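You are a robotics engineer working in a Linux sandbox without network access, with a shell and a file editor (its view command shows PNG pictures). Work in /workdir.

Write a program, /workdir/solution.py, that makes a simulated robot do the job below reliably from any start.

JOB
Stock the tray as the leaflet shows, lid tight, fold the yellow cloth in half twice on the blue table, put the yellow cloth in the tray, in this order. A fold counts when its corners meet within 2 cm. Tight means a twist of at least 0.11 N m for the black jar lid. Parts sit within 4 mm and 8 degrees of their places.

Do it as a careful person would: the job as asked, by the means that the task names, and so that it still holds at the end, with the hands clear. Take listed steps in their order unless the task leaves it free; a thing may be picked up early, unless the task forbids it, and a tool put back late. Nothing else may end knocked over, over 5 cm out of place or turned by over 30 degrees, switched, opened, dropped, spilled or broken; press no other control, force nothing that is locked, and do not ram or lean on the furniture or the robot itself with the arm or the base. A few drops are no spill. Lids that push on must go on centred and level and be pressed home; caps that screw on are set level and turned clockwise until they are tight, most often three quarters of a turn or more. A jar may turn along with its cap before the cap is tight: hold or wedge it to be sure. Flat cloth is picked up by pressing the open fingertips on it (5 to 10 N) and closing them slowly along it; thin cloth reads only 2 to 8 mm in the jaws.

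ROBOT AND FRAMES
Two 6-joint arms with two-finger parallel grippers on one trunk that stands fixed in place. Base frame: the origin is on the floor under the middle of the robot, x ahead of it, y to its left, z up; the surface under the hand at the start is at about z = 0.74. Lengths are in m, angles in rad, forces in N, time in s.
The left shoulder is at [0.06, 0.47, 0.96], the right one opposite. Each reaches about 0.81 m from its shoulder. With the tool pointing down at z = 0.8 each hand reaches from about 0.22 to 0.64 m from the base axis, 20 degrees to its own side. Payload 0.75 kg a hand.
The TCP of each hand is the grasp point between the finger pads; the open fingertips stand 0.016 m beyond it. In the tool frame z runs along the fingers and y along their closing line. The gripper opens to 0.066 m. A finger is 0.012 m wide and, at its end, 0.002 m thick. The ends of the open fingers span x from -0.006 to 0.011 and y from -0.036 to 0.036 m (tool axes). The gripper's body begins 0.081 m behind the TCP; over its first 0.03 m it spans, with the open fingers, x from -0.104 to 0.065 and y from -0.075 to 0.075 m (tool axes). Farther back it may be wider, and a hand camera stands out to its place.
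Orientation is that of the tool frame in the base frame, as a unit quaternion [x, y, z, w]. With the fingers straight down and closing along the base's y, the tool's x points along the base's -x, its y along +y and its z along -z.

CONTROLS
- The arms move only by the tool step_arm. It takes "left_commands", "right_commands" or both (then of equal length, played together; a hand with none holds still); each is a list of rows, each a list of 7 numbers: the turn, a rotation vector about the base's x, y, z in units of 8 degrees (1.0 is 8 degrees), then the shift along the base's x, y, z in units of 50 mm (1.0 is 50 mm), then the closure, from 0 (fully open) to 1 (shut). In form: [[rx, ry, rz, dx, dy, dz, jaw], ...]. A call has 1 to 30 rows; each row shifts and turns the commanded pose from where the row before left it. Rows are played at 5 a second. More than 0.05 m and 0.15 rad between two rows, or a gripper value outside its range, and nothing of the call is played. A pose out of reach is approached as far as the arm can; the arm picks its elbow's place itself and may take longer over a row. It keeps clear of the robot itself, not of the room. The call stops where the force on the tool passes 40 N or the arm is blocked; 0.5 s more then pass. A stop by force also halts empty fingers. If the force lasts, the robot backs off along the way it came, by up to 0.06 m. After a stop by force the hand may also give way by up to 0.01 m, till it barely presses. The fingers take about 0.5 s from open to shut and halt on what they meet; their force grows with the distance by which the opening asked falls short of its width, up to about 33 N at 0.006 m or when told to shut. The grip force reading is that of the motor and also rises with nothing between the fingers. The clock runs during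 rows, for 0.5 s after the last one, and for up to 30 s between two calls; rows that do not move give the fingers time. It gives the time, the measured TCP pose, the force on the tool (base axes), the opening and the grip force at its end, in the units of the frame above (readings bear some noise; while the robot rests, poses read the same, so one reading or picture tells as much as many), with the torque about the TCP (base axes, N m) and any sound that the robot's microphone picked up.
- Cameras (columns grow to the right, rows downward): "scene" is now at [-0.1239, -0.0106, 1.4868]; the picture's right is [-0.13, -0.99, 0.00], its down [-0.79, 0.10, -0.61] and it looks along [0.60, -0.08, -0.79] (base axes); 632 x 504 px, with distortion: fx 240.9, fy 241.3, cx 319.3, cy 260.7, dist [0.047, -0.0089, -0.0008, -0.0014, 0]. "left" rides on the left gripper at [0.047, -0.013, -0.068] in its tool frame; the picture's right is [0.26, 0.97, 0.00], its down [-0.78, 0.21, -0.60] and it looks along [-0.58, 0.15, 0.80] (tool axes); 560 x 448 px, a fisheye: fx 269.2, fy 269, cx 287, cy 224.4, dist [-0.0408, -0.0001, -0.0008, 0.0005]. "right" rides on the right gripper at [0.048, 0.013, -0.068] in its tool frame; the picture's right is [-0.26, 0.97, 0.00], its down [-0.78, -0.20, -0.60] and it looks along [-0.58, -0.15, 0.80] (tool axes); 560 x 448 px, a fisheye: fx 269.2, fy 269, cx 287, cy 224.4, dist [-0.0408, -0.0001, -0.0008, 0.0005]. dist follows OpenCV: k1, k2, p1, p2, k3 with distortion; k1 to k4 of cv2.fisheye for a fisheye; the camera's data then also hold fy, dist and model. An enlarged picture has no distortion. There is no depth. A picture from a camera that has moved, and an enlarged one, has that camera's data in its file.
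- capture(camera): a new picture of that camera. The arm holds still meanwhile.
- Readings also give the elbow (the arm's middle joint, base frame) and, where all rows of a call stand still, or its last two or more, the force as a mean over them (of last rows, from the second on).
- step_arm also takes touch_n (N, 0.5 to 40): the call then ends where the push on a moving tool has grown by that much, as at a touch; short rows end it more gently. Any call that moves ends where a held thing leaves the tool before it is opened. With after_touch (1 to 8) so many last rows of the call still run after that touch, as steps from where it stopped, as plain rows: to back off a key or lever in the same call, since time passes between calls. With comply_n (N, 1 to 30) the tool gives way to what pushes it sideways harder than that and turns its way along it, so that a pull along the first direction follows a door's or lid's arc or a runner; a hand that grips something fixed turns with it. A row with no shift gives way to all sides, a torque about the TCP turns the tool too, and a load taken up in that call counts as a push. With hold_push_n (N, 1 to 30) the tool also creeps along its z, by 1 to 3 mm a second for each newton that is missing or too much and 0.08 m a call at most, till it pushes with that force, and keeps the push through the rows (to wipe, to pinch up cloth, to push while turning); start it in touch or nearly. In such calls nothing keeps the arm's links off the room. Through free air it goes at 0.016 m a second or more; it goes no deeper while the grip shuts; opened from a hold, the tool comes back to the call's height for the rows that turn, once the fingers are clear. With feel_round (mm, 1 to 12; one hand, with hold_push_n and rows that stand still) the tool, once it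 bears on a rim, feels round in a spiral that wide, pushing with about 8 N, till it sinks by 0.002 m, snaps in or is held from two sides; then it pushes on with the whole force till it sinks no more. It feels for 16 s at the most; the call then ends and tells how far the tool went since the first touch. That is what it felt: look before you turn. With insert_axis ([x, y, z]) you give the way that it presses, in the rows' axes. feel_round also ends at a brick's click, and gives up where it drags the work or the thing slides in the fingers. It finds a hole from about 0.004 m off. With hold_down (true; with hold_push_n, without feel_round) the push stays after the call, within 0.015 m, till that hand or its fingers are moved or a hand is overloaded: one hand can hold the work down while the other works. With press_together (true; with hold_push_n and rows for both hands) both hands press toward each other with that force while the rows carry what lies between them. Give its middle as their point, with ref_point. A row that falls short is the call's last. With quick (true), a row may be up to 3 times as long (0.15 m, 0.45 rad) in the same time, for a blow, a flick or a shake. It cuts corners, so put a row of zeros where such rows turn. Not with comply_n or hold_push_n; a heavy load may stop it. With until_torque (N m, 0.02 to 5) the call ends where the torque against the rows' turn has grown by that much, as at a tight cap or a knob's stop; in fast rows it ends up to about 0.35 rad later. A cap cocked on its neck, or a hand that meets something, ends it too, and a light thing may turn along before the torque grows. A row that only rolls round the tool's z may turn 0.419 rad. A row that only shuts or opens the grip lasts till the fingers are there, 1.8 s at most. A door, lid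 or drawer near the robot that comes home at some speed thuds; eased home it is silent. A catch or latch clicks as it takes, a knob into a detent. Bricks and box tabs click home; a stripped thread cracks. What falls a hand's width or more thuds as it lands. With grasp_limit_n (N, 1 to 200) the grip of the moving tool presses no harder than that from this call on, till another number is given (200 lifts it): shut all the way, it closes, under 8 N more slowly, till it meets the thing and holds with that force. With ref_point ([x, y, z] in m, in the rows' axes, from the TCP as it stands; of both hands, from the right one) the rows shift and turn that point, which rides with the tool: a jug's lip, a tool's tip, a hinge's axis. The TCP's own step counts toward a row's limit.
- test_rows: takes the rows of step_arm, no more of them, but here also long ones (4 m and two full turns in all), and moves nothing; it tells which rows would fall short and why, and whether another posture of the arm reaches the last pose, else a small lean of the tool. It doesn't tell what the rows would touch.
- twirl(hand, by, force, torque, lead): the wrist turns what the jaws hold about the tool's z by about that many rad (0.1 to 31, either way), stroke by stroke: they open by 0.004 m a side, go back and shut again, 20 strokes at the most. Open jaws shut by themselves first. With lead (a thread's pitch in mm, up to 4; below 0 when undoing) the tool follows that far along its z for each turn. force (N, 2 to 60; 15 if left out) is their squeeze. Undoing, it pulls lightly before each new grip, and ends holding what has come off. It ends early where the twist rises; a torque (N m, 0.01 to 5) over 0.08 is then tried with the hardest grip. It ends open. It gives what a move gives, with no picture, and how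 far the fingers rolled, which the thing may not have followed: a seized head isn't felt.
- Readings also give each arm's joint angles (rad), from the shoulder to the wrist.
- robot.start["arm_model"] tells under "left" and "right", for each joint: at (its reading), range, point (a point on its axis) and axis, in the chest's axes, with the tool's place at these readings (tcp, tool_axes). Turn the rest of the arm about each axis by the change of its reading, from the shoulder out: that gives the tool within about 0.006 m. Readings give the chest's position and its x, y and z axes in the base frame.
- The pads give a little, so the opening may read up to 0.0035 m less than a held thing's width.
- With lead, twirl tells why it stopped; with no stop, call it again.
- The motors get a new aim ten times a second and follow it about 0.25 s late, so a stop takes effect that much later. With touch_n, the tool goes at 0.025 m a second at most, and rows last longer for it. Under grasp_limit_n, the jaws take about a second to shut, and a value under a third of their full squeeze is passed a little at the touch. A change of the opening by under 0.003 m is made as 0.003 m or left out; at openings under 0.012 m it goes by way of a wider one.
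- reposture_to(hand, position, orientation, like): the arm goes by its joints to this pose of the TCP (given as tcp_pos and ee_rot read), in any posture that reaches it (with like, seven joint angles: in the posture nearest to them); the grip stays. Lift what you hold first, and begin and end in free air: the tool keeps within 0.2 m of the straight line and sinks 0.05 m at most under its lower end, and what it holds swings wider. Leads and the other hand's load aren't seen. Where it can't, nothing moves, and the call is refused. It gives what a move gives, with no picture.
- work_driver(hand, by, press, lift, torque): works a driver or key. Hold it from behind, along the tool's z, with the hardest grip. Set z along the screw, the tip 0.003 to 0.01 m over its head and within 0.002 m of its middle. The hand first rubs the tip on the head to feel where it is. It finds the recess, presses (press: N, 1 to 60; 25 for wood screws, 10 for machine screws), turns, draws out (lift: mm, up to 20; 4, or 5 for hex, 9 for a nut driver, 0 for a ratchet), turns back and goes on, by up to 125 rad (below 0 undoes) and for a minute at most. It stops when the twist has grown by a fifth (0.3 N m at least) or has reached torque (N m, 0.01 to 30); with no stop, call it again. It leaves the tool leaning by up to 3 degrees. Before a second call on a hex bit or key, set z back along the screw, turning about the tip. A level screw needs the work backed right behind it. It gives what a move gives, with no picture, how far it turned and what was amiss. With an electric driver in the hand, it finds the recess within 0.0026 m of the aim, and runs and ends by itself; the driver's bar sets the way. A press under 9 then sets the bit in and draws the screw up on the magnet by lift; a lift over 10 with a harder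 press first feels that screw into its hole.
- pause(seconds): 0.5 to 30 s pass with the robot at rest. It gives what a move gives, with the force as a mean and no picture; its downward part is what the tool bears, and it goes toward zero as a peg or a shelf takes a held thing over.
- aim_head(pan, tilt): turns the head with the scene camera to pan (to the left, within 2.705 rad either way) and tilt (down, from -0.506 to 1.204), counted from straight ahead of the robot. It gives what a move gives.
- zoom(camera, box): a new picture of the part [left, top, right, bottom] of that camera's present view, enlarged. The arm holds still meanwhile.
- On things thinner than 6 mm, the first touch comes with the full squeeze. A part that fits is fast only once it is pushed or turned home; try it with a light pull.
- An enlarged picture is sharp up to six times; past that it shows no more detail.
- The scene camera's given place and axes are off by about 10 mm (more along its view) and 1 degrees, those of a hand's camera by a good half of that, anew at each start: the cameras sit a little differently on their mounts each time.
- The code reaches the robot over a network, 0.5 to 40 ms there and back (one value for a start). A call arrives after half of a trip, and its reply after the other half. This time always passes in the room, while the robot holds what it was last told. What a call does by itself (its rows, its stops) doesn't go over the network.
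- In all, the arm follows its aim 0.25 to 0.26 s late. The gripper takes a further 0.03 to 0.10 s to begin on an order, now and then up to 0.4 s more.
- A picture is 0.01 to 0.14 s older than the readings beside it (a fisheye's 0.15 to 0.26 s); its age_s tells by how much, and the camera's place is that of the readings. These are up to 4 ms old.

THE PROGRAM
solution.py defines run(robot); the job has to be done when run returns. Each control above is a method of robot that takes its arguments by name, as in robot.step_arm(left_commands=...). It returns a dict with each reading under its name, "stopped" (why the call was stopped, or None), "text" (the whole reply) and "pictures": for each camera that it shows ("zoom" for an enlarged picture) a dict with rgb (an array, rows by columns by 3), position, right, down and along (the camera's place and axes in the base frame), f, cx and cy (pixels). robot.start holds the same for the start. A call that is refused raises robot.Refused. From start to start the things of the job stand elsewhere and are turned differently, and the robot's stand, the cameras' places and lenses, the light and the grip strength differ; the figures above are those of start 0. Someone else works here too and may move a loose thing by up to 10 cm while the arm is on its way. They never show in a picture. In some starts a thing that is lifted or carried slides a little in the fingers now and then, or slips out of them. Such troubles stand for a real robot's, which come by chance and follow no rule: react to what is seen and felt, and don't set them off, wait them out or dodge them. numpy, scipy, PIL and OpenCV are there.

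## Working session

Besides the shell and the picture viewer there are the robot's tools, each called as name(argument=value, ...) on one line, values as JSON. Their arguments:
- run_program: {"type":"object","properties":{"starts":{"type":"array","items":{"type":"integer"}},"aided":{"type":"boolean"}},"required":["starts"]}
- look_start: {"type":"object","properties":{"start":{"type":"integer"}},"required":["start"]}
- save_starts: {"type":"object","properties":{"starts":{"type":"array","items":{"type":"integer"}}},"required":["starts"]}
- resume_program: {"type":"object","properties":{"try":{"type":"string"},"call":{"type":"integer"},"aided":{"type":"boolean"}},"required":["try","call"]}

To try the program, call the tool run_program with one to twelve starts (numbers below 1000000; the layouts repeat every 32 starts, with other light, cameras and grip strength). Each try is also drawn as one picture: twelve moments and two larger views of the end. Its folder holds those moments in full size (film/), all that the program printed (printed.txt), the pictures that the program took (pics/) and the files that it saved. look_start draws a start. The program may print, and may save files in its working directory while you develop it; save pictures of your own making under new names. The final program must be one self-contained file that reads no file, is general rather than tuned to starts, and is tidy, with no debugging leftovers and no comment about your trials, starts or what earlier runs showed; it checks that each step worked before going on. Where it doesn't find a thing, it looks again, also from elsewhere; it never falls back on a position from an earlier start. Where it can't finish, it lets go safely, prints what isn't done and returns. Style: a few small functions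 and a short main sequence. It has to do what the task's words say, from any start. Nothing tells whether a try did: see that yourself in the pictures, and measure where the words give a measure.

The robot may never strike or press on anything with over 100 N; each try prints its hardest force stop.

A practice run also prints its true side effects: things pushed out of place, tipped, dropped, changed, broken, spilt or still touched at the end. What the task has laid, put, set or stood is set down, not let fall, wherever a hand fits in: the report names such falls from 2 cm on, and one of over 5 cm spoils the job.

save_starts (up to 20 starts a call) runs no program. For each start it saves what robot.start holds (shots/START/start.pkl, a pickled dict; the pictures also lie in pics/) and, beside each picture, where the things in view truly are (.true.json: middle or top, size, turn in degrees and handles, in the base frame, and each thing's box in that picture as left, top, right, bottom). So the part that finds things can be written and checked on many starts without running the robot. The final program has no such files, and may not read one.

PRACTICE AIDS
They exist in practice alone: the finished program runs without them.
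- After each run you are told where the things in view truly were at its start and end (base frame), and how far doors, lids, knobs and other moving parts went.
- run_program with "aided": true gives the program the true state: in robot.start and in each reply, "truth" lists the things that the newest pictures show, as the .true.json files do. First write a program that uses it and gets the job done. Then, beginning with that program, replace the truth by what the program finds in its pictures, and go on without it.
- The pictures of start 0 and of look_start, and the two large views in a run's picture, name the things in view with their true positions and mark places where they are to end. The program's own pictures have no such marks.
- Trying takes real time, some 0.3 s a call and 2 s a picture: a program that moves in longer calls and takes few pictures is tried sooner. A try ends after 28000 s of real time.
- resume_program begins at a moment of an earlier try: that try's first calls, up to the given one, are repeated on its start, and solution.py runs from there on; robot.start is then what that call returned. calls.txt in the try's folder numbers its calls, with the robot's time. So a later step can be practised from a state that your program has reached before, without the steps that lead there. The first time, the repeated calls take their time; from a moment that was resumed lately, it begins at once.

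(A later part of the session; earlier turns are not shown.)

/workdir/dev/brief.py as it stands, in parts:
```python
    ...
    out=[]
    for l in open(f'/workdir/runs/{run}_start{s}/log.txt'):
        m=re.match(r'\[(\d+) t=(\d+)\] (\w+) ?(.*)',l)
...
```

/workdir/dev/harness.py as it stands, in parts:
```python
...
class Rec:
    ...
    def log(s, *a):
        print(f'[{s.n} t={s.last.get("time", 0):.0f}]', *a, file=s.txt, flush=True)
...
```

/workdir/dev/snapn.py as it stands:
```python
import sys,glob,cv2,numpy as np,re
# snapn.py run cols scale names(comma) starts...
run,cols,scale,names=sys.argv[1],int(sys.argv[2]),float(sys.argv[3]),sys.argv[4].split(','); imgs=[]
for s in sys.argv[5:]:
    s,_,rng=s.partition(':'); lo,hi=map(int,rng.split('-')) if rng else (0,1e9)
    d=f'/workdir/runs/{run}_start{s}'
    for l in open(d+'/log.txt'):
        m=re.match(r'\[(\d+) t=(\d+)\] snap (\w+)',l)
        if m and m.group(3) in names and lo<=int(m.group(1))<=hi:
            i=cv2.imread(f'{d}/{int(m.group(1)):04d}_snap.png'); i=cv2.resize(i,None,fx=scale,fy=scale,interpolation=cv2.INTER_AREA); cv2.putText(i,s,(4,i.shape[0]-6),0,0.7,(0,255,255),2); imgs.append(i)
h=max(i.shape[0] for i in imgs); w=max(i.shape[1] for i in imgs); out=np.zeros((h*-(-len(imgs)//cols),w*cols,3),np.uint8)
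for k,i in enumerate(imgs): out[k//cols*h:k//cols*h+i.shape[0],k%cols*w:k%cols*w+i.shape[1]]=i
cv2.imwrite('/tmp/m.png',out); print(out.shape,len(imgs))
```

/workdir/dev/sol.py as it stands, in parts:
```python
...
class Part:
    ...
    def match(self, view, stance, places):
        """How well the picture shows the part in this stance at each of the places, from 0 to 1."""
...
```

View /tmp/m.png

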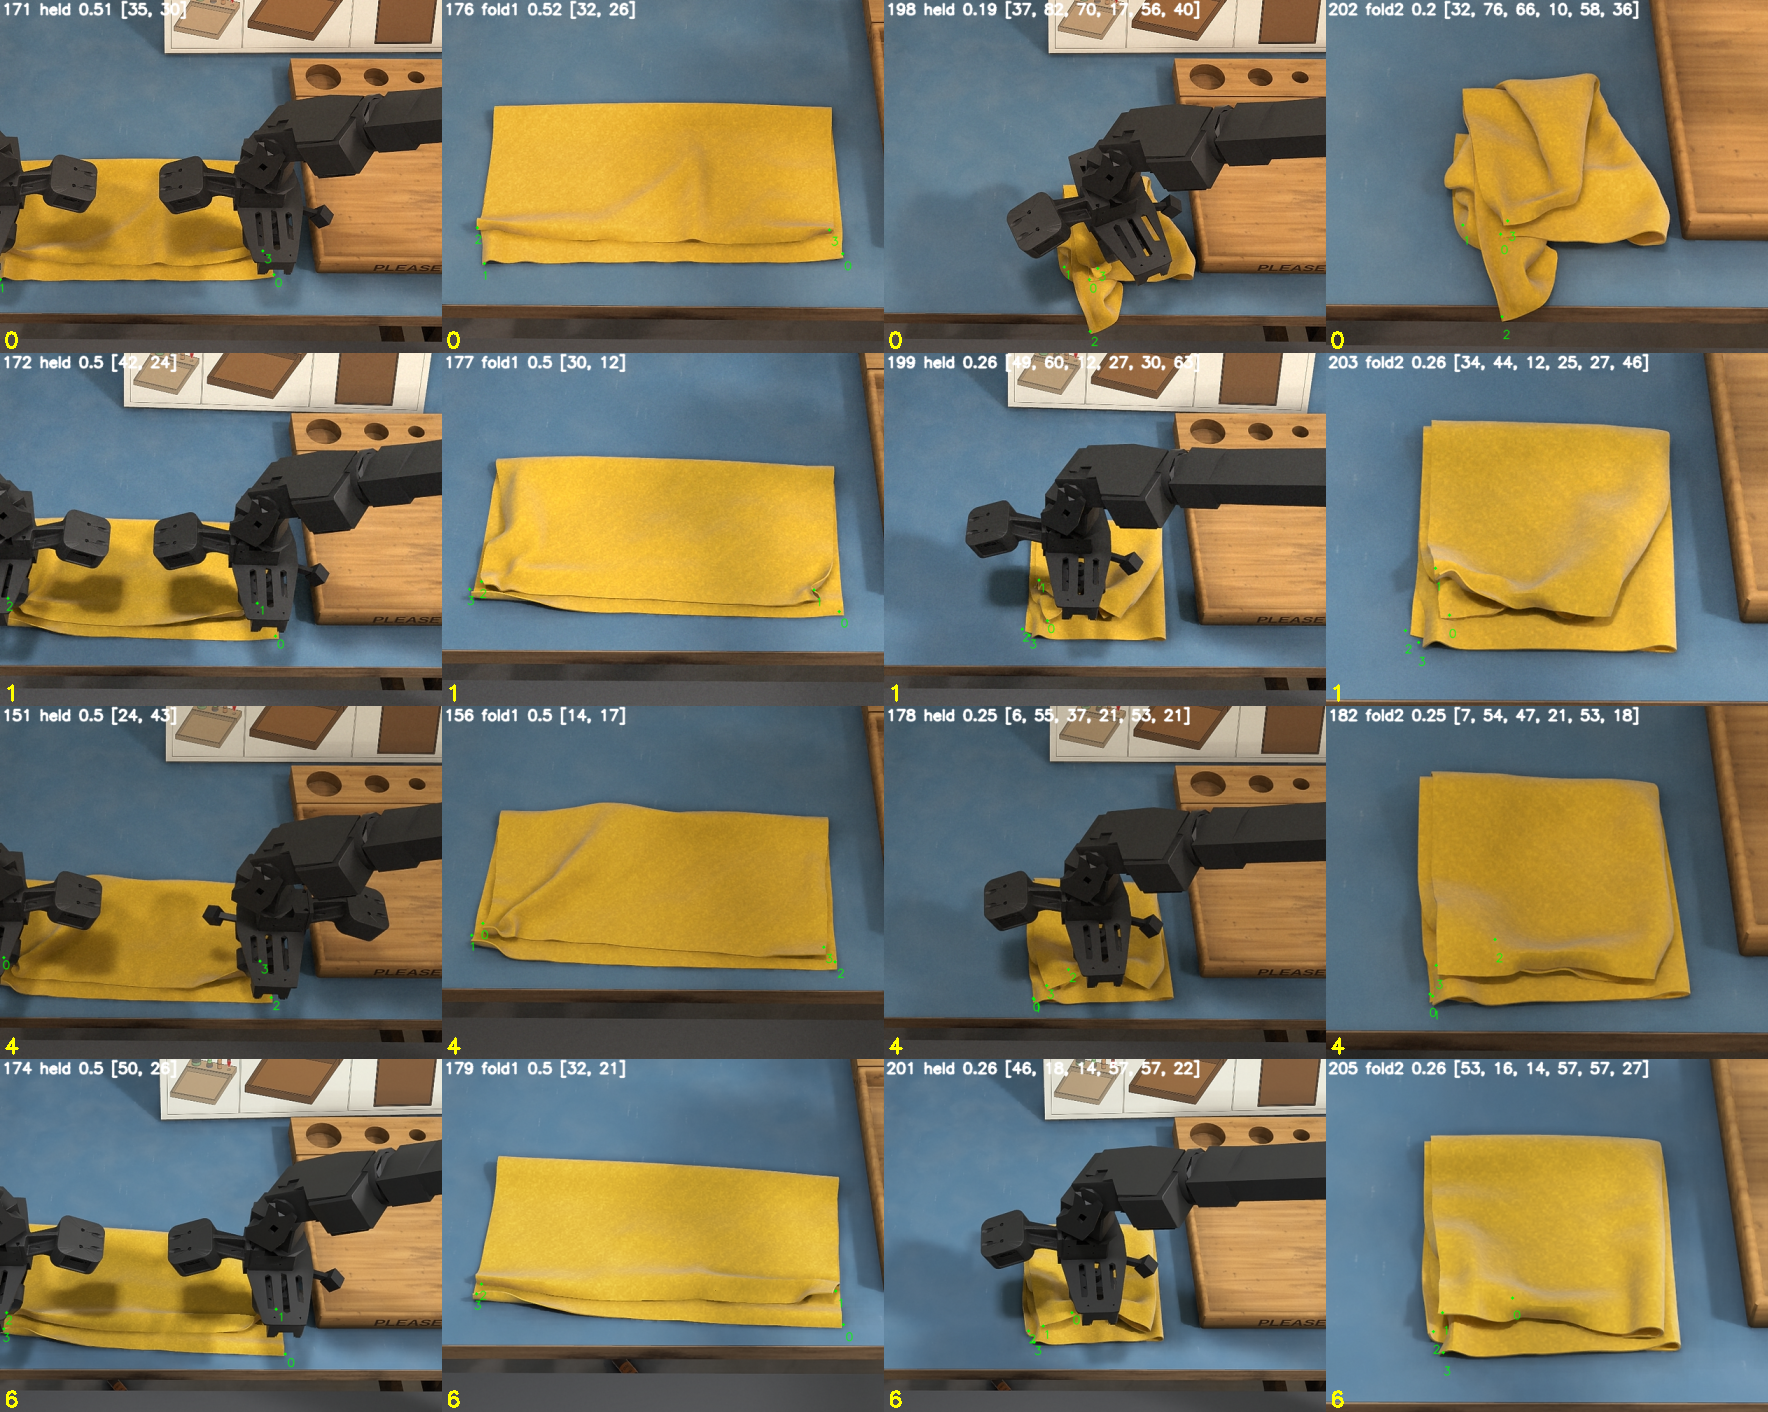

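```bash
cd /workdir && python3 dev/snapn.py 020 5 0.6 fold1,fold2,hang,end,held 7 8 18 9:290-400 2 >/dev/null; python3 dev/snapn.py 020 4 0.7 fold1,fold2,hang,end 7 8 18 9:290-400 
```

```text
(1412, 1768, 3) 16
```

View /tmp/m.png

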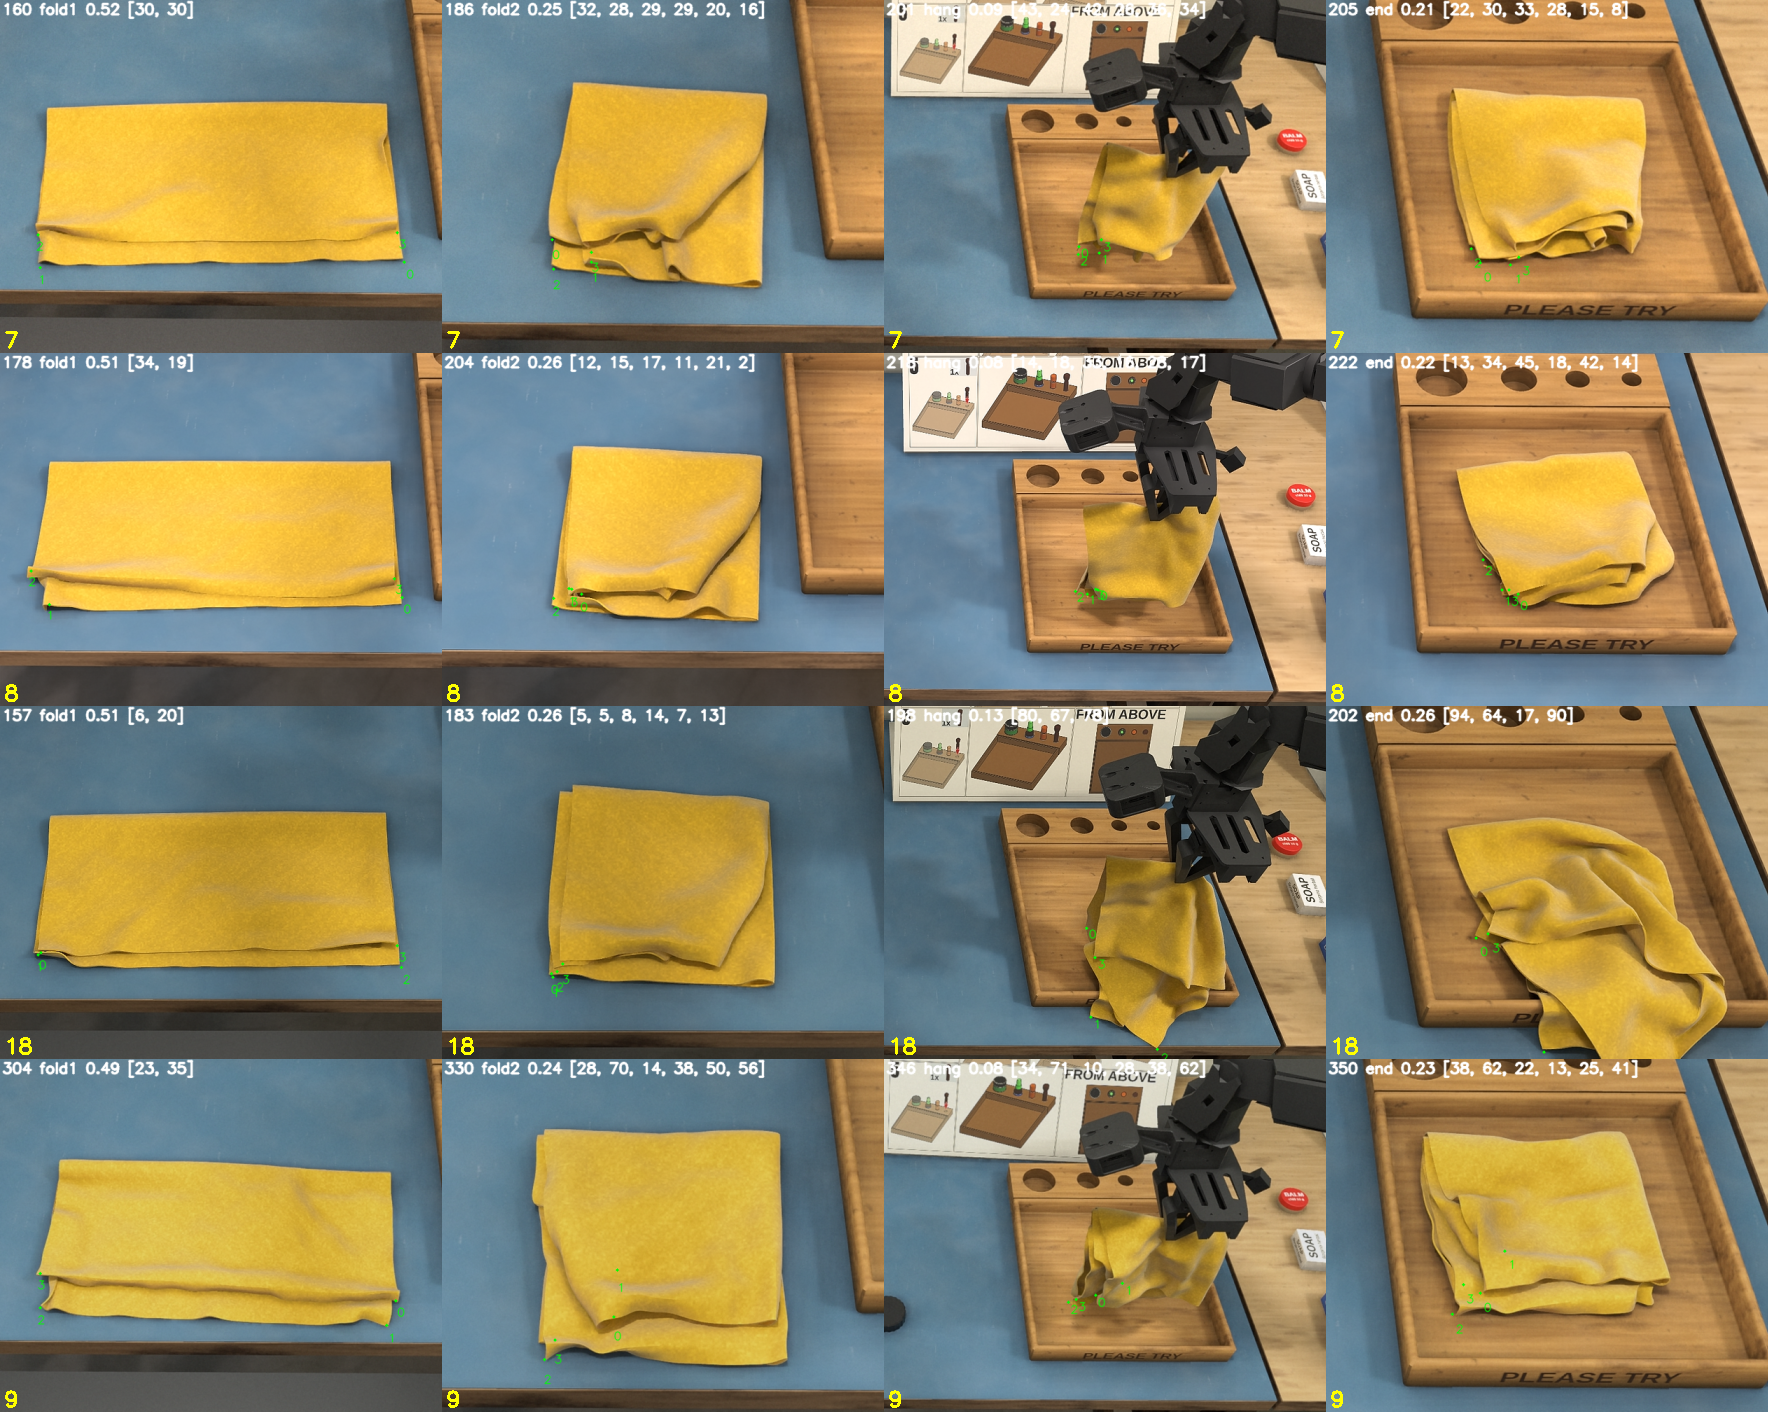

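```bash
cd /workdir && sed -n '/^\[176 /,/^\[200 /p' runs/020_start0/log.txt | cut -c1-230; echo; sed -n '/^\[183 /,/^\[200 /p' runs/020_start18/log.txt | cut -c1-230; cat dev/grips.py
```

```text
[176 t=260] snap fold1 ([[0.289, -0.115, 0.746], [0.282, 0.191, 0.741], [0.311, 0.2, 0.75], [0.313, -0.106, 0.745]], 0.52) [306, 32, 306, 26, 316, 299] []
[176 t=260] end 0.168 0.006 -91 0.525
[178 t=268] move right [ 0.3442 -0.1029  0.847 ] [ 4.3 -1.1 -0.3  0.3 -0.6 -0.4] [1.1 1.  3.2] 0.0476 
[180 t=268] spot right [ 0.3459 -0.1183  0.744 ] [-1. -1.  0.] 0.6
[181 t=269] move right [ 0.3432 -0.1039  0.787 ] [-0.7 -0.3  2.4 -0.3 -0.4  0. ] [1.  0.9 1.5] 0.0476 
[182 t=270] move right [ 0.3432 -0.1039  0.7757] [-2.9 -0.5 -3.6 -0.1  0.8  0.1] [-3.4 -4.8  2.7] 0.0476 
[183 t=271] move right [ 0.3432 -0.1039  0.767 ] [ 1.2 -0.4  1.1 -0.3 -0.1  0.1] [-4.9 -4.8  3.3] 0.0476 
[184 t=272] move right [ 0.3432 -0.1039  0.7641] [ 2.4  1.8  2.4  0.2 -0.4 -0.3] [-1.3 -1.8  3.2] 0.0476 
[185 t=272] move right [ 0.3432 -0.1039  0.7625] [ 0.7  0.9  0.1  0.2 -0.1 -0. ] [1.9 1.2 3.9] 0.0476 
[186 t=274] press right [ 0.3438 -0.1029  0.7562] [-3.3 -4.5 17.3] [-0.69, 0.21, -0.06] 0.0484 
[187 t=276] press right [ 0.3478 -0.0811  0.7564] [-4.  -7.1  9.2] [0.21, -0.08, -0.02] 0.009 
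[188 t=277] move right [ 0.3436 -0.0797  0.777 ] [-4.5  2.9 -5.8 -0.1  0.1  0.4] [ 1.5  1.6 -6.1] 0.0085 
[190 t=278] pinch right [ 0.3459 -0.1183  0.744 ] -91 [ 0.    0.04 -1.  ] width 0.0085 tips [ 0.3411 -0.0761  0.7554] truth ([[0.297, -0.103, 0.744], [0.281, 0.184, 0.741], [0.31, 0.193, 0.751], [0.31, -0.09, 0.759]], 0.47)
[191 t=280] move2 right [ 0.3391 -0.0756  0.916 ] [-2.2 -1.5  1.8 -0.3  0.2 -0. ] [ 1.5  2.2 -3.1] 0.0086 
[192 t=283] move2 right [ 0.215 -0.043  1.066] [ 2.1  0.4 -0.6  0.3 -0.2  0.7] [ 5.5 11.9  3.4] 0.002 
[193 t=283] snap lay ([[0.213, -0.039, 0.821], [0.291, -0.008, 0.741], [0.177, 0.004, 0.756], [0.199, -0.02, 1.054]], 0.15) [116, 116, 300, 234, 86, 326] [('right', array([ 0.217, -0.045,  1.049]), 0.002)]
[194 t=287] move2 right [ 0.497  -0.0459  0.8658] [ 0.7 -0.9  0.2  0.1  0.4 -0.8] [ -9.6 -10.2   0.8] 0.002 
[195 t=287] snap lay ([[0.293, -0.036, 0.762], [0.301, -0.012, 0.742], [0.235, -0.029, 0.746], [0.48, -0.022, 0.858]], 0.27) [32, 68, 269, 211, 61, 214] [('right', array([ 0.501, -0.046,  0.85 ]), 0.002)]
[196 t=287] trailing 2 0.146 0.02 -156 [[-0.233, 0.04, 0.106]]
[197 t=292] move2 right [ 0.2999 -0.0678  0.77  ] [-0.5  3.3  0.9  0.1 -0.5  0.1] [0.8 0.1 3.3] 0.002 
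[198 t=292] snap held ([[0.278, -0.038, 0.754], [0.3, -0.011, 0.741], [0.223, -0.038, 0.743], [0.292, -0.048, 0.753]], 0.19) [37, 82, 70, 17, 56, 40] [('right', array([ 0.3  , -0.066,  0.755]), 0.002)]
[199 t=294] move2 right [ 0.2994 -0.0645  0.8709] [-1.3 -1.8 -3.1 -0.1  0.2  0.2] [ 2.   2.  -5.6] 0.0399 
[200 t=298] move right [ 0.3  -0.45  1.06] [-1.5 -1.6  1.8  0.  -0.5  0.2] [ 1.9  0.  -3.8] 0.0399 

[183 t=263] snap fold2 ([[0.291, 0.042, 0.741], [0.287, 0.041, 0.743], [0.289, 0.038, 0.747], [0.292, 0.034, 0.753]], 0.26) [5, 5, 8, 14, 7, 13] []
[183 t=263] end 0.161 0.006 -5 0.253
[184 t=268] move right [ 0.4208 -0.0389  0.8489] [-1.4 -1.3  1.6 -0.3 -0.1  0.2] [ -9.  -11.4   0.8] 0.0618 
[186 t=268] spot right [ 0.442  -0.0428  0.748 ] [ 1. -3.  0.] 1.0
[187 t=269] move right [ 0.4218 -0.0419  0.7889] [ 1.3  0.5  3.3 -0.  -0.2 -0.3] [0.5 0.5 2.5] 0.0618 
[188 t=270] move right [ 0.4218 -0.0419  0.7781] [ 0.5 -0.2 -0.8 -0.2  0.   0.2] [ 0.3 -1.   4.4] 0.0618 
[189 t=271] move right [ 0.4218 -0.0419  0.7706] [ 0.1  0.2 -1.3  0.1  0.   0. ] [0.1 1.9 2.1] 0.0618 
[190 t=271] move right [ 0.4218 -0.0419  0.7653] [ 1.3 -0.3  1.1  0.1 -0.  -0.2] [-1.1 -1.1  2.9] 0.0618 
[191 t=272] move right [ 0.4218 -0.0419  0.7639] [ 1.  -1.  -0.8  0.1  0.  -0.1] [-1.9 -4.1  3.6] 0.0618 
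[192 t=274] press right [ 0.4231 -0.0427  0.7575] [ -9.1 -10.8  13.2] [-0.26, -0.07, -0.13] 0.0612 
[193 t=276] press right [ 0.4077 -0.0434  0.7569] [ 9.8  7.8 10.7] [-0.25, 0.06, 0.07] 0.0084 
[194 t=277] move right [ 0.3913 -0.0393  0.7789] [-16.8   3.5 -10.7  -0.7   1.2   0.9] [ 8.9 11.8 -5. ] 0.007 
[196 t=278] pinch right [ 0.442  -0.0428  0.748 ] -5 [-0.1   0.01 -1.  ] width 0.007 tips [ 0.3722 -0.0379  0.7525] truth ([[0.258, 0.044, 0.741], [0.254, 0.043, 0.742], [0.257, 0.039, 0.746], [0.262, 0.036, 0.753]], 0.23)
[197 t=283] move2 right [ 0.3441 -0.33    0.942 ] [-0.2  0.5  3.4  0.1 -0.6 -0. ] [ 6.2  3.7 -0.7] 0.0068 
[198 t=283] snap hang ([[0.387, -0.286, 0.78], [0.285, -0.28, 0.741], [0.243, -0.348, 0.741], [0.327, -0.276, 0.807]], 0.13) [109, 80, 129, 67, 162, 78] [('right', array([ 0.344, -0.332,  0.929]), 0.0068)]
[199 t=286] move2 right [ 0.4541 -0.3301  0.777 ] [-0.4  0.8 -1.2 -0.4  0.4  0. ] [-6.5 -1.9  3.6] 0.0068 
[200 t=289] move2 right [ 0.4538 -0.3292  0.8758] [ 0.4 -1.6 -2.6  0.2 -0.   0. ] [ 0.9  0.9 -5.8] 0.0398 
import sys,re,glob,numpy as np
num=lambda s:np.array([float(x) for x in re.findall(r'-?\d+\.?\d*(?:e-?\d+)?',s)])
for f in sorted(glob.glob('runs/016_start*/log.txt')):
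    var='';doubt=None
    for l in open(f):
        if 'variant' in l: var=l.strip()[-2]
        if '] spot' in l: doubt=re.findall(r'\] (\d+\.\d) ',l)
        m=re.match(r'\[(\d+) t=(\d+)\] pinch (\w+) (\[.*?\]) (\S+) (\[.*?\]) width (\S+) inner (\[.*?\]) tips (\[.*?\]) truth \((\[\[.*\]\])',l)
        if m:
            n,t,side,at,be,ax,w,inner,tips,c=m.groups(); c=num(c).reshape(4,3); tips=num(tips); k=np.linalg.norm(c-tips,axis=1).argmin(); d=c[k]-tips
            o=np.array([np.cos(np.radians(float(be))),np.sin(np.radians(float(be))),0])
            if np.linalg.norm(d)<0.03 and float(doubt[0])<1.6: print(f.split('/')[1][9:],'v'+var,n,side[0],'c',k,'dir',be,'lean',round(np.degrees(np.arccos(-num(ax)[2]))),'w',w,'out %d side %d up %d'%(1e3*d@o,1e3*np.cross(o,d)[2],1e3*d[2]))
```

```bash
cd /workdir && cat > dev/pinches.py <<'E'
import sys,glob,cv2,numpy as np,re
# pinches.py run cols filter starts...
run,cols=sys.argv[1],int(sys.argv[2]); imgs=[]
for s in sys.argv[3:]:
    s,_,rng=s.partition(':'); lo,hi=map(int,rng.split('-')) if rng else (0,1e9)
    d=f'/workdir/runs/{run}_start{s}'
    for l in open(d+'/log.txt'):
        m=re.match(r'\[(\d+) t=(\d+)\] pinch (\w+) .*width (\S+)',l)
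        if m and lo<=int(m.group(1))<=hi:
            i=cv2.imread(f'{d}/p{int(m.group(1)):04d}_{m.group(3)}.png')[150:370,170:400]; i=cv2.resize(i,None,fx=1.5,fy=1.5,interpolation=cv2.INTER_CUBIC)
            cv2.putText(i,f'{s}:{m.group(1)} {m.group(3)[0]} {m.group(4)}',(4,20),0,0.6,(0,0,255),2); imgs.append(i)
h,w=imgs[0].shape[:2]; out=np.zeros((h*-(-len(imgs)//cols),w*cols,3),np.uint8)
for k,i in enumerate(imgs): out[k//cols*h:k//cols*h+h,k%cols*w:k%cols*w+w]=i
cv2.imwrite('/tmp/m.png',out); print(out.shape,len(imgs))
E
python3 dev/pinches.py 020 4 0:138-300 18:118-300 8:139-300 6:140-300
```

```text
(1320, 1380, 3) 16
```

View /tmp/m.png

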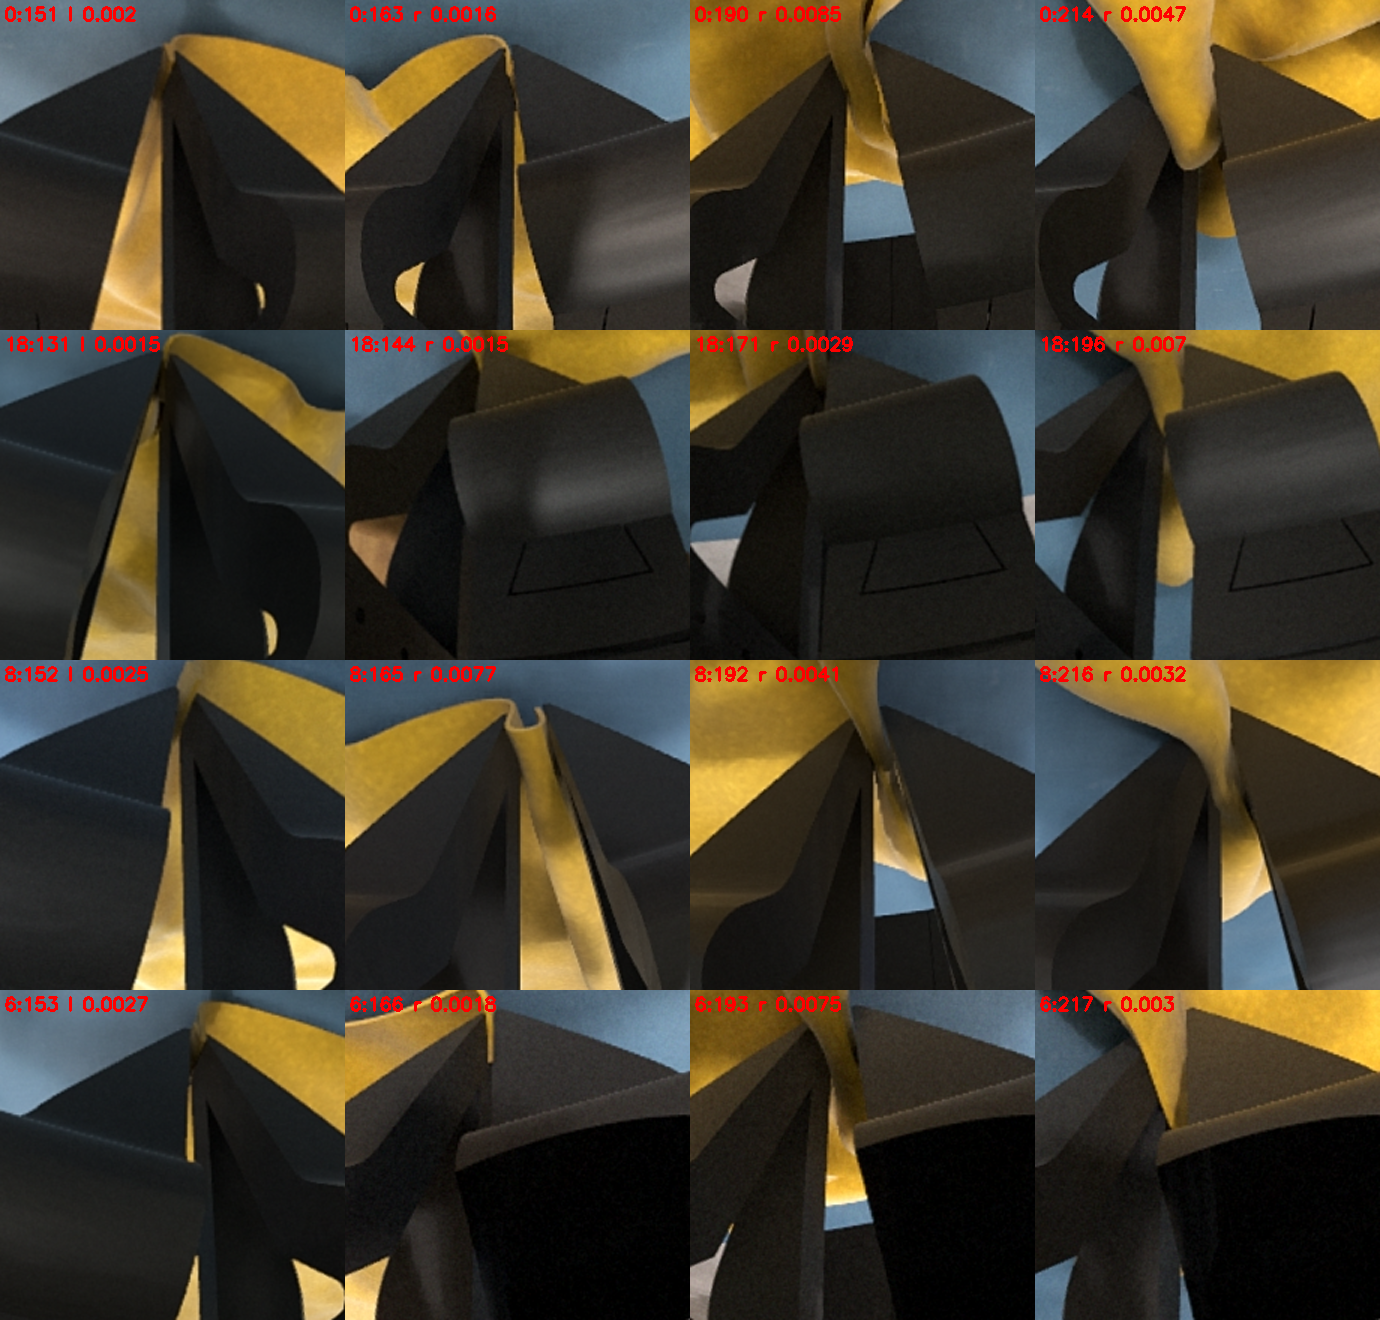

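```bash
cd /workdir && cat > dev/wall.py <<'E'
import sys,glob,os,re
run=sys.argv[1]
for d in sorted(glob.glob(f'runs/{run}_start*')):
    fs=sorted(glob.glob(d+'/p0*.png')); ts=[os.path.getmtime(f) for f in fs]
    print(d,len(fs),round(ts[-1]-ts[0]), round(ts[0]%100000))
E
python3 dev/wall.py 020; ls runs/020_start3 | head -30; head -5 runs/020_start3/calls.txt; tail -3 runs/020_start3/calls.txt; ls -la --time-style=full-iso runs/020_start*/film.png
```

```text
runs/020_start0 57 1131 18123
runs/020_start1 57 1065 18123
runs/020_start18 52 958 18079
runs/020_start2 74 1604 18125
runs/020_start22 82 1681 18122
runs/020_start3 104 2133 18078
runs/020_start4 52 986 18079
runs/020_start5 78 1649 18124
runs/020_start6 57 1065 18121
runs/020_start7 52 1064 18077
runs/020_start8 57 1052 18079
runs/020_start9 85 1716 18079
0079_clear.state
0080_snap.png
0097_snap.png
0113_snap.png
0115_snap.png
0119_snap.png
0135_snap.png
0137_snap.png
0141_snap.png
0156_snap.png
0158_snap.png
0162_snap.png
0192_snap.png
0194_snap.png
0197_snap.png
0198_fold1.state
0202_snap.png
0219_snap.png
0221_snap.png
0228_snap.png
0245_snap.png
0261_snap.png
0263_snap.png
0267_snap.png
0283_snap.png
0285_snap.png
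0289_snap.png
0304_snap.png
0306_snap.png
0310_snap.png
1 2.4 s step_arm
2 4.5 s step_arm
3 5.6 s aim_head
4 5.6 s capture
5 5.8 s zoom
456 679.4 s step_arm
457 682.7 s step_arm
458 685.3 s step_arm
-rw-r--r-- 1 agent agent 1232516 1970-01-01 00:00:00.000000000 +0000 runs/020_start0/film.png
-rw-r--r-- 1 agent agent 1245579 1970-01-01 00:00:00.000000000 +0000 runs/020_start1/film.png
-rw-r--r-- 1 agent agent 1194030 1970-01-01 00:00:00.000000000 +0000 runs/020_start18/film.png
-rw-r--r-- 1 agent agent 1244849 1970-01-01 00:00:00.000000000 +0000 runs/020_start2/film.png
-rw-r--r-- 1 agent agent 1214121 1970-01-01 00:00:00.000000000 +0000 runs/020_start22/film.png
-rw-r--r-- 1 agent agent 1267055 1970-01-01 00:00:00.000000000 +0000 runs/020_start3/film.png
-rw-r--r-- 1 agent agent 1217283 1970-01-01 00:00:00.000000000 +0000 runs/020_start4/film.png
-rw-r--r-- 1 agent agent 1254502 1970-01-01 00:00:00.000000000 +0000 runs/020_start5/film.png
-rw-r--r-- 1 agent agent 1240123 1970-01-01 00:00:00.000000000 +0000 runs/020_start6/film.png
-rw-r--r-- 1 agent agent 1225057 1970-01-01 00:00:00.000000000 +0000 runs/020_start7/film.png
-rw-r--r-- 1 agent agent 1225334 1970-01-01 00:00:00.000000000 +0000 runs/020_start8/film.png
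-rw-r--r-- 1 agent agent 1269887 1970-01-01 00:00:00.000000000 +0000 runs/020_start9/film.png
```

```bash
cd /workdir && cat > dev/rel.py <<'E'
import sys,re,glob,numpy as np
np.set_printoptions(suppress=True,linewidth=200)
num=lambda s:np.array([float(x) for x in re.findall(r'-?\d+\.?\d*(?:e-?\d+)?',s)])
for f in sorted(glob.glob(f'runs/{sys.argv[1]}_start*/log.txt')):
    lay=held=None
    for l in open(f):
        m=re.match(r'\[(\d+) t=(\d+)\] snap (\w+) \((\[\[.*?\]\]), [\d.]+\) \[.*?\] (.*)',l)
        if not m: continue
        n,t,name,c,h=m.groups(); c=num(c).reshape(4,3); h=num(h).reshape(-1,4)
        if name=='lay': lay=c
        if name=='held': held=c,h
        if name=='fold1':
            top=np.argsort(lay[:,2])[2:]; bot=np.argsort(lay[:,2])[:2]
            for side,tip in zip('LR',held[1]):
                a=top[np.linalg.norm(c[top]-tip[:3],axis=1).argmin()]; b=bot[np.linalg.norm(c[bot]-tip[:3],axis=1).argmin()]
                r=lambda v:np.round(v*1000).astype(int)
                print(f.split('/')[1][9:].rjust(2),side,a,'w',tip[3],'tip-bottom',r(tip[:3]-lay[b]),'held',r(held[0][a]-tip[:3]),'after',r(c[a]-tip[:3]),'bottom moved',r(c[b]-lay[b]),'gap',r(c[a]-c[b]))
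E
python3 dev/rel.py 020
```

```text
 0 L 2 w 0.002 tip-bottom [29 -3  6] held [-1 12  3] after [-6 13  3] bottom moved [-6  1  0] gap [29  9  9]
 0 R 3 w 0.0016 tip-bottom [26 12  1] held [ 2 -2  1] after [-2 -3 -2] bottom moved [0 0 0] gap [24  9 -1]
 1 L 2 w 0.0029 tip-bottom [ 18 -23  -7] held [ 0  9 14] after [-15  14   7] bottom moved [-3  1 -2] gap [  6 -10   2]
 1 R 1 w 0.0029 tip-bottom [26 18 10] held [ 2  2 14] after [-15   4   7] bottom moved [0 0 0] gap [11 22 17]
18 L 0 w 0.0015 tip-bottom [ 25  -9 -10] held [-4  1 16] after [-23   8   6] bottom moved [-2  0  0] gap [ 4 -1 -4]
18 R 3 w 0.0015 tip-bottom [31 15  9] held [-4 -6 17] after [-19 -11   6] bottom moved [-1  0  0] gap [13  4 15]
 2 L 0 w 0.0023 tip-bottom [ 33 -13   2] held [-1  9  2] after [-3 11 -1] bottom moved [-1  0  0] gap [31 -2  1]
 2 R 1 w 0.009 tip-bottom [28 18  7] held [ 4 -3 11] after [-6 -5  9] bottom moved [-5  1  1] gap [27 12 15]
 3 L 0 w 0.002 tip-bottom [ 41 -13   1] held [-6  7  7] after [-4 13  1] bottom moved [-1  0 -1] gap [38  0  3]
 3 R 3 w 0.002 tip-bottom [33 16 -3] held [-6 -1  8] after [-13  -1   3] bottom moved [-1 -1 -1] gap [21 16  1]
 4 L 0 w 0.0025 tip-bottom [ 15 -16  -7] held [ 5  2 12] after [-6  7 10] bottom moved [-1  0  0] gap [10 -9  3]
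 4 R 3 w 0.0019 tip-bottom [25 16  7] held [ 5 -3 22] after [-15  -6   4] bottom moved [2 0 0] gap [ 8 10 11]
 6 L 2 w 0.0027 tip-bottom [28 -8 -6] held [-1  9  0] after [-9  9 -8] bottom moved [ 2  1 -1] gap [ 17   0 -13]
 6 R 1 w 0.0018 tip-bottom [31 14  9] held [ 2 -4 15] after [-22  -5  16] bottom moved [-9  1  0] gap [18  8 25]
 7 L 2 w 0.0021 tip-bottom [34 -5  8] held [-4 11  0] after [-8 12 -3] bottom moved [-3  2  0] gap [29  5  5]
 7 R 3 w 0.0021 tip-bottom [40 12  1] held [-5 -6 -2] after [-10 -10  -7] bottom moved [ 0 -1 -3] gap [30  3 -3]
 8 L 2 w 0.0025 tip-bottom [27  7 11] held [ 3 12  3] after [-3 11  1] bottom moved [-2  0  0] gap [26 18 12]
 8 R 3 w 0.0079 tip-bottom [28 11  9] held [ 2 -6 -1] after [-10  -5  -7] bottom moved [0 0 0] gap [18  6  2]
 9 L 2 w 0.0027 tip-bottom [36 -6 10] held [-3 13  6] after [-14  14   6] bottom moved [-5  0  0] gap [27  8 16]
 9 R 3 w 0.0077 tip-bottom [28 11  9] held [-4  0  1] after [-12   1  -6] bottom moved [0 0 0] gap [16 12  3]
 9 L 3 w 0.002 tip-bottom [35 -8 -1] held [-3 13  2] after [-1 13  0] bottom moved [ 0 -1  1] gap [34  6 -2]
 9 R 0 w 0.0025 tip-bottom [28  2  8] held [-3 -7  2] after [-14  -8  -3] bottom moved [-7  3  0] gap [21 -9  5]
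```

```bash
cd /workdir && python3 - <<'E'
import cv2,numpy as np
imgs=[]
for s,n in ((6,179),(1,177),(18,157),(4,156),(9,304),(8,178)):
    i=cv2.imread(f'runs/020_start{s}/p{n:04d}_zoom.png') if cv2.haveImageReader(f'runs/020_start{s}/p{n:04d}_zoom.png') else None
    print(i.shape)
    for box in ((20,250,220,420),(430,250,630,420)):
        imgs.append(cv2.resize(i[box[1]:box[3],box[0]:box[2]],None,fx=2,fy=2,interpolation=cv2.INTER_CUBIC))
h,w=imgs[0].shape[:2]; cols=4; out=np.zeros((h*3,w*cols,3),np.uint8)
for k,i in enumerate(imgs): out[k//cols*h:k//cols*h+h,k%cols*w:k%cols*w+w]=i
cv2.imwrite('/tmp/m.png',out)
E
python3 - <<'E'
import re,glob,numpy as np
num=lambda s:np.array([float(x) for x in re.findall(r'-?\d+\.?\d*(?:e-?\d+)?',s)])
for s in (6,1,18,4,0,7):
    print('start',s)
    for l in open(f'/workdir/runs/020_start{s}/log.txt'):
        m=re.match(r'\[(\d+) t=(\d+)\] snap (\w+) \((\[\[.*?\]\]), [\d.]+\) \[.*?\] (.*)',l)
        if m and m.group(3) in('spread','fold1','lay'): print(m.group(1),m.group(3),np.round((num(m.group(4)).reshape(4,3)[:,2]-0.741)*1000).astype(int))
        m=re.match(r'\[(\d+) t=(\d+)\] pinch (\w+) .* width (\S+) tips (\[.*?\]) truth \((\[\[.*\]\])',l)
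        if m:
            c=num(m.group(6)).reshape(4,3); d=np.linalg.norm(c-num(m.group(5)),axis=1); print('   pinch',m.group(3),m.group(4),'corner',d.argmin(),round(d.min()*1000))
E
```

```text
(504, 632, 3)
(504, 632, 3)
(504, 632, 3)
(504, 632, 3)
(504, 632, 3)
(504, 632, 3)
start 6
80 spread [ 2 24 26  1]
   pinch left 0.0022 corner 3 11
96 spread [ 1  1  9 15]
   pinch right 0.0024 corner 1 18
111 lay [ 44 223 282 281]
113 lay [  0  50 111 103]
117 spread [ 0  1 11 16]
   pinch right 0.002 corner 0 12
133 lay [324  45  30 320]
135 lay [109  14   0 103]
139 spread [13 14  0 17]
   pinch left 0.0027 corner 2 9
   pinch right 0.0018 corner 1 15
169 lay [ 42 334 320  34]
171 lay [  0 124 108  16]
179 fold1 [ 0 25  2 15]
   pinch right 0.0075 corner 1 62
196 lay [277 306  31  21]
198 lay [ 76 132  11   3]
   pinch right 0.003 corner 0 85
start 1
76 spread [ 0 28 27  1]
   pinch left 0.0023 corner 3 8
93 spread [14  2  0 20]
   pinch right 0.0029 corner 1 14
109 lay [ 66 291  98 280]
111 lay [  0 116   0 106]
115 spread [ 0  7  0 19]
   pinch right 0.0023 corner 0 6
131 lay [322  26  31 321]
133 lay [110   8   0 106]
137 spread [12  9  0 20]
   pinch left 0.0032 corner 2 17
   pinch right 0.0029 corner 1 14
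167 lay [ 42 332 335  56]
169 lay [  0 122 120  16]
177 fold1 [ 0 17 16 14]
   pinch right 0.0029 corner 0 41
194 lay [297 328  35  23]
196 lay [ 93 136   0   1]
   pinch right 0.0064 corner 1 116
start 18
78 spread [ 0  2 15  0]
   pinch left 0.009 corner 1 11
95 spread [ 0 20  0 12]
   pinch right 0.002 corner 3 84
111 lay [ 51 283 112 250]
113 lay [  1 110   0  74]
117 spread [ 2 19  0 11]
   pinch left 0.0015 corner 0 17
   pinch right 0.0015 corner 3 17
147 lay [335  34  25 336]
149 lay [125  17   1 124]
157 fold1 [13 17  1 16]
   pinch right 0.0029 corner 2 45
174 lay [ 35  36 310 330]
176 lay [  0   2 102 139]
   pinch right 0.007 corner 3 133
start 4
77 spread [ 0  1 15  0]
   pinch left 0.0084 corner 1 7
94 spread [ 6 21  0 14]
   pinch right 0.0022 corner 3 71
110 lay [ 49 284 107 251]
112 lay [  5 104   1  69]
116 spread [ 5 20  0 13]
   pinch left 0.0026 corner 0 12
   pinch right 0.0019 corner 3 23
146 lay [330  47  26 341]
148 lay [120  16   2 128]
156 fold1 [19 16  2 13]
   pinch right 0.0034 corner 3 60
173 lay [ 34  26 289 307]
175 lay [  0   4  80 102]
   pinch right 0.0064 corner 2 82
start 0
76 spread [ 0  1 26  0]
   pinch left 0.0022 corner 1 8
93 spread [ 0 22  1  0]
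   pinch right 0.002 corner 3 57
109 lay [ 85 280  68 269]
111 lay [  0 111   2  94]
115 spread [ 0 19  2  0]
   pinch right 0.0017 corner 0 7
131 lay [318 318  45  46]
133 lay [100 113   1   0]
137 spread [ 4 18  1  0]
   pinch left 0.002 corner 2 12
   pinch right 0.0016 corner 3 4
166 lay [ 28  32 320 319]
168 lay [  5   0 114 114]
176 fold1 [5 0 9 4]
   pinch right 0.0085 corner 3 34
193 lay [ 80   0  15 313]
195 lay [ 21   1   5 117]
   pinch right 0.0047 corner 3 72
start 7
79 spread [ 0  1 21  0]
   pinch left 0.0022 corner 1 15
96 spread [ 0 23  0  2]
   pinch right 0.002 corner 3 87
112 lay [116 284  47 258]
114 lay [ 24 109   0  81]
119 spread [18 21  0  0]
   pinch left 0.0021 corner 2 13
   pinch right 0.0022 corner 3 8
150 lay [ 36  32 319 321]
152 lay [  8   0 108 108]
160 fold1 [5 0 5 2]
   pinch right 0.0033 corner 3 32
177 lay [312  34  30 321]
179 lay [106  18   9 117]
   pinch right 0.0078 corner 3 114
```

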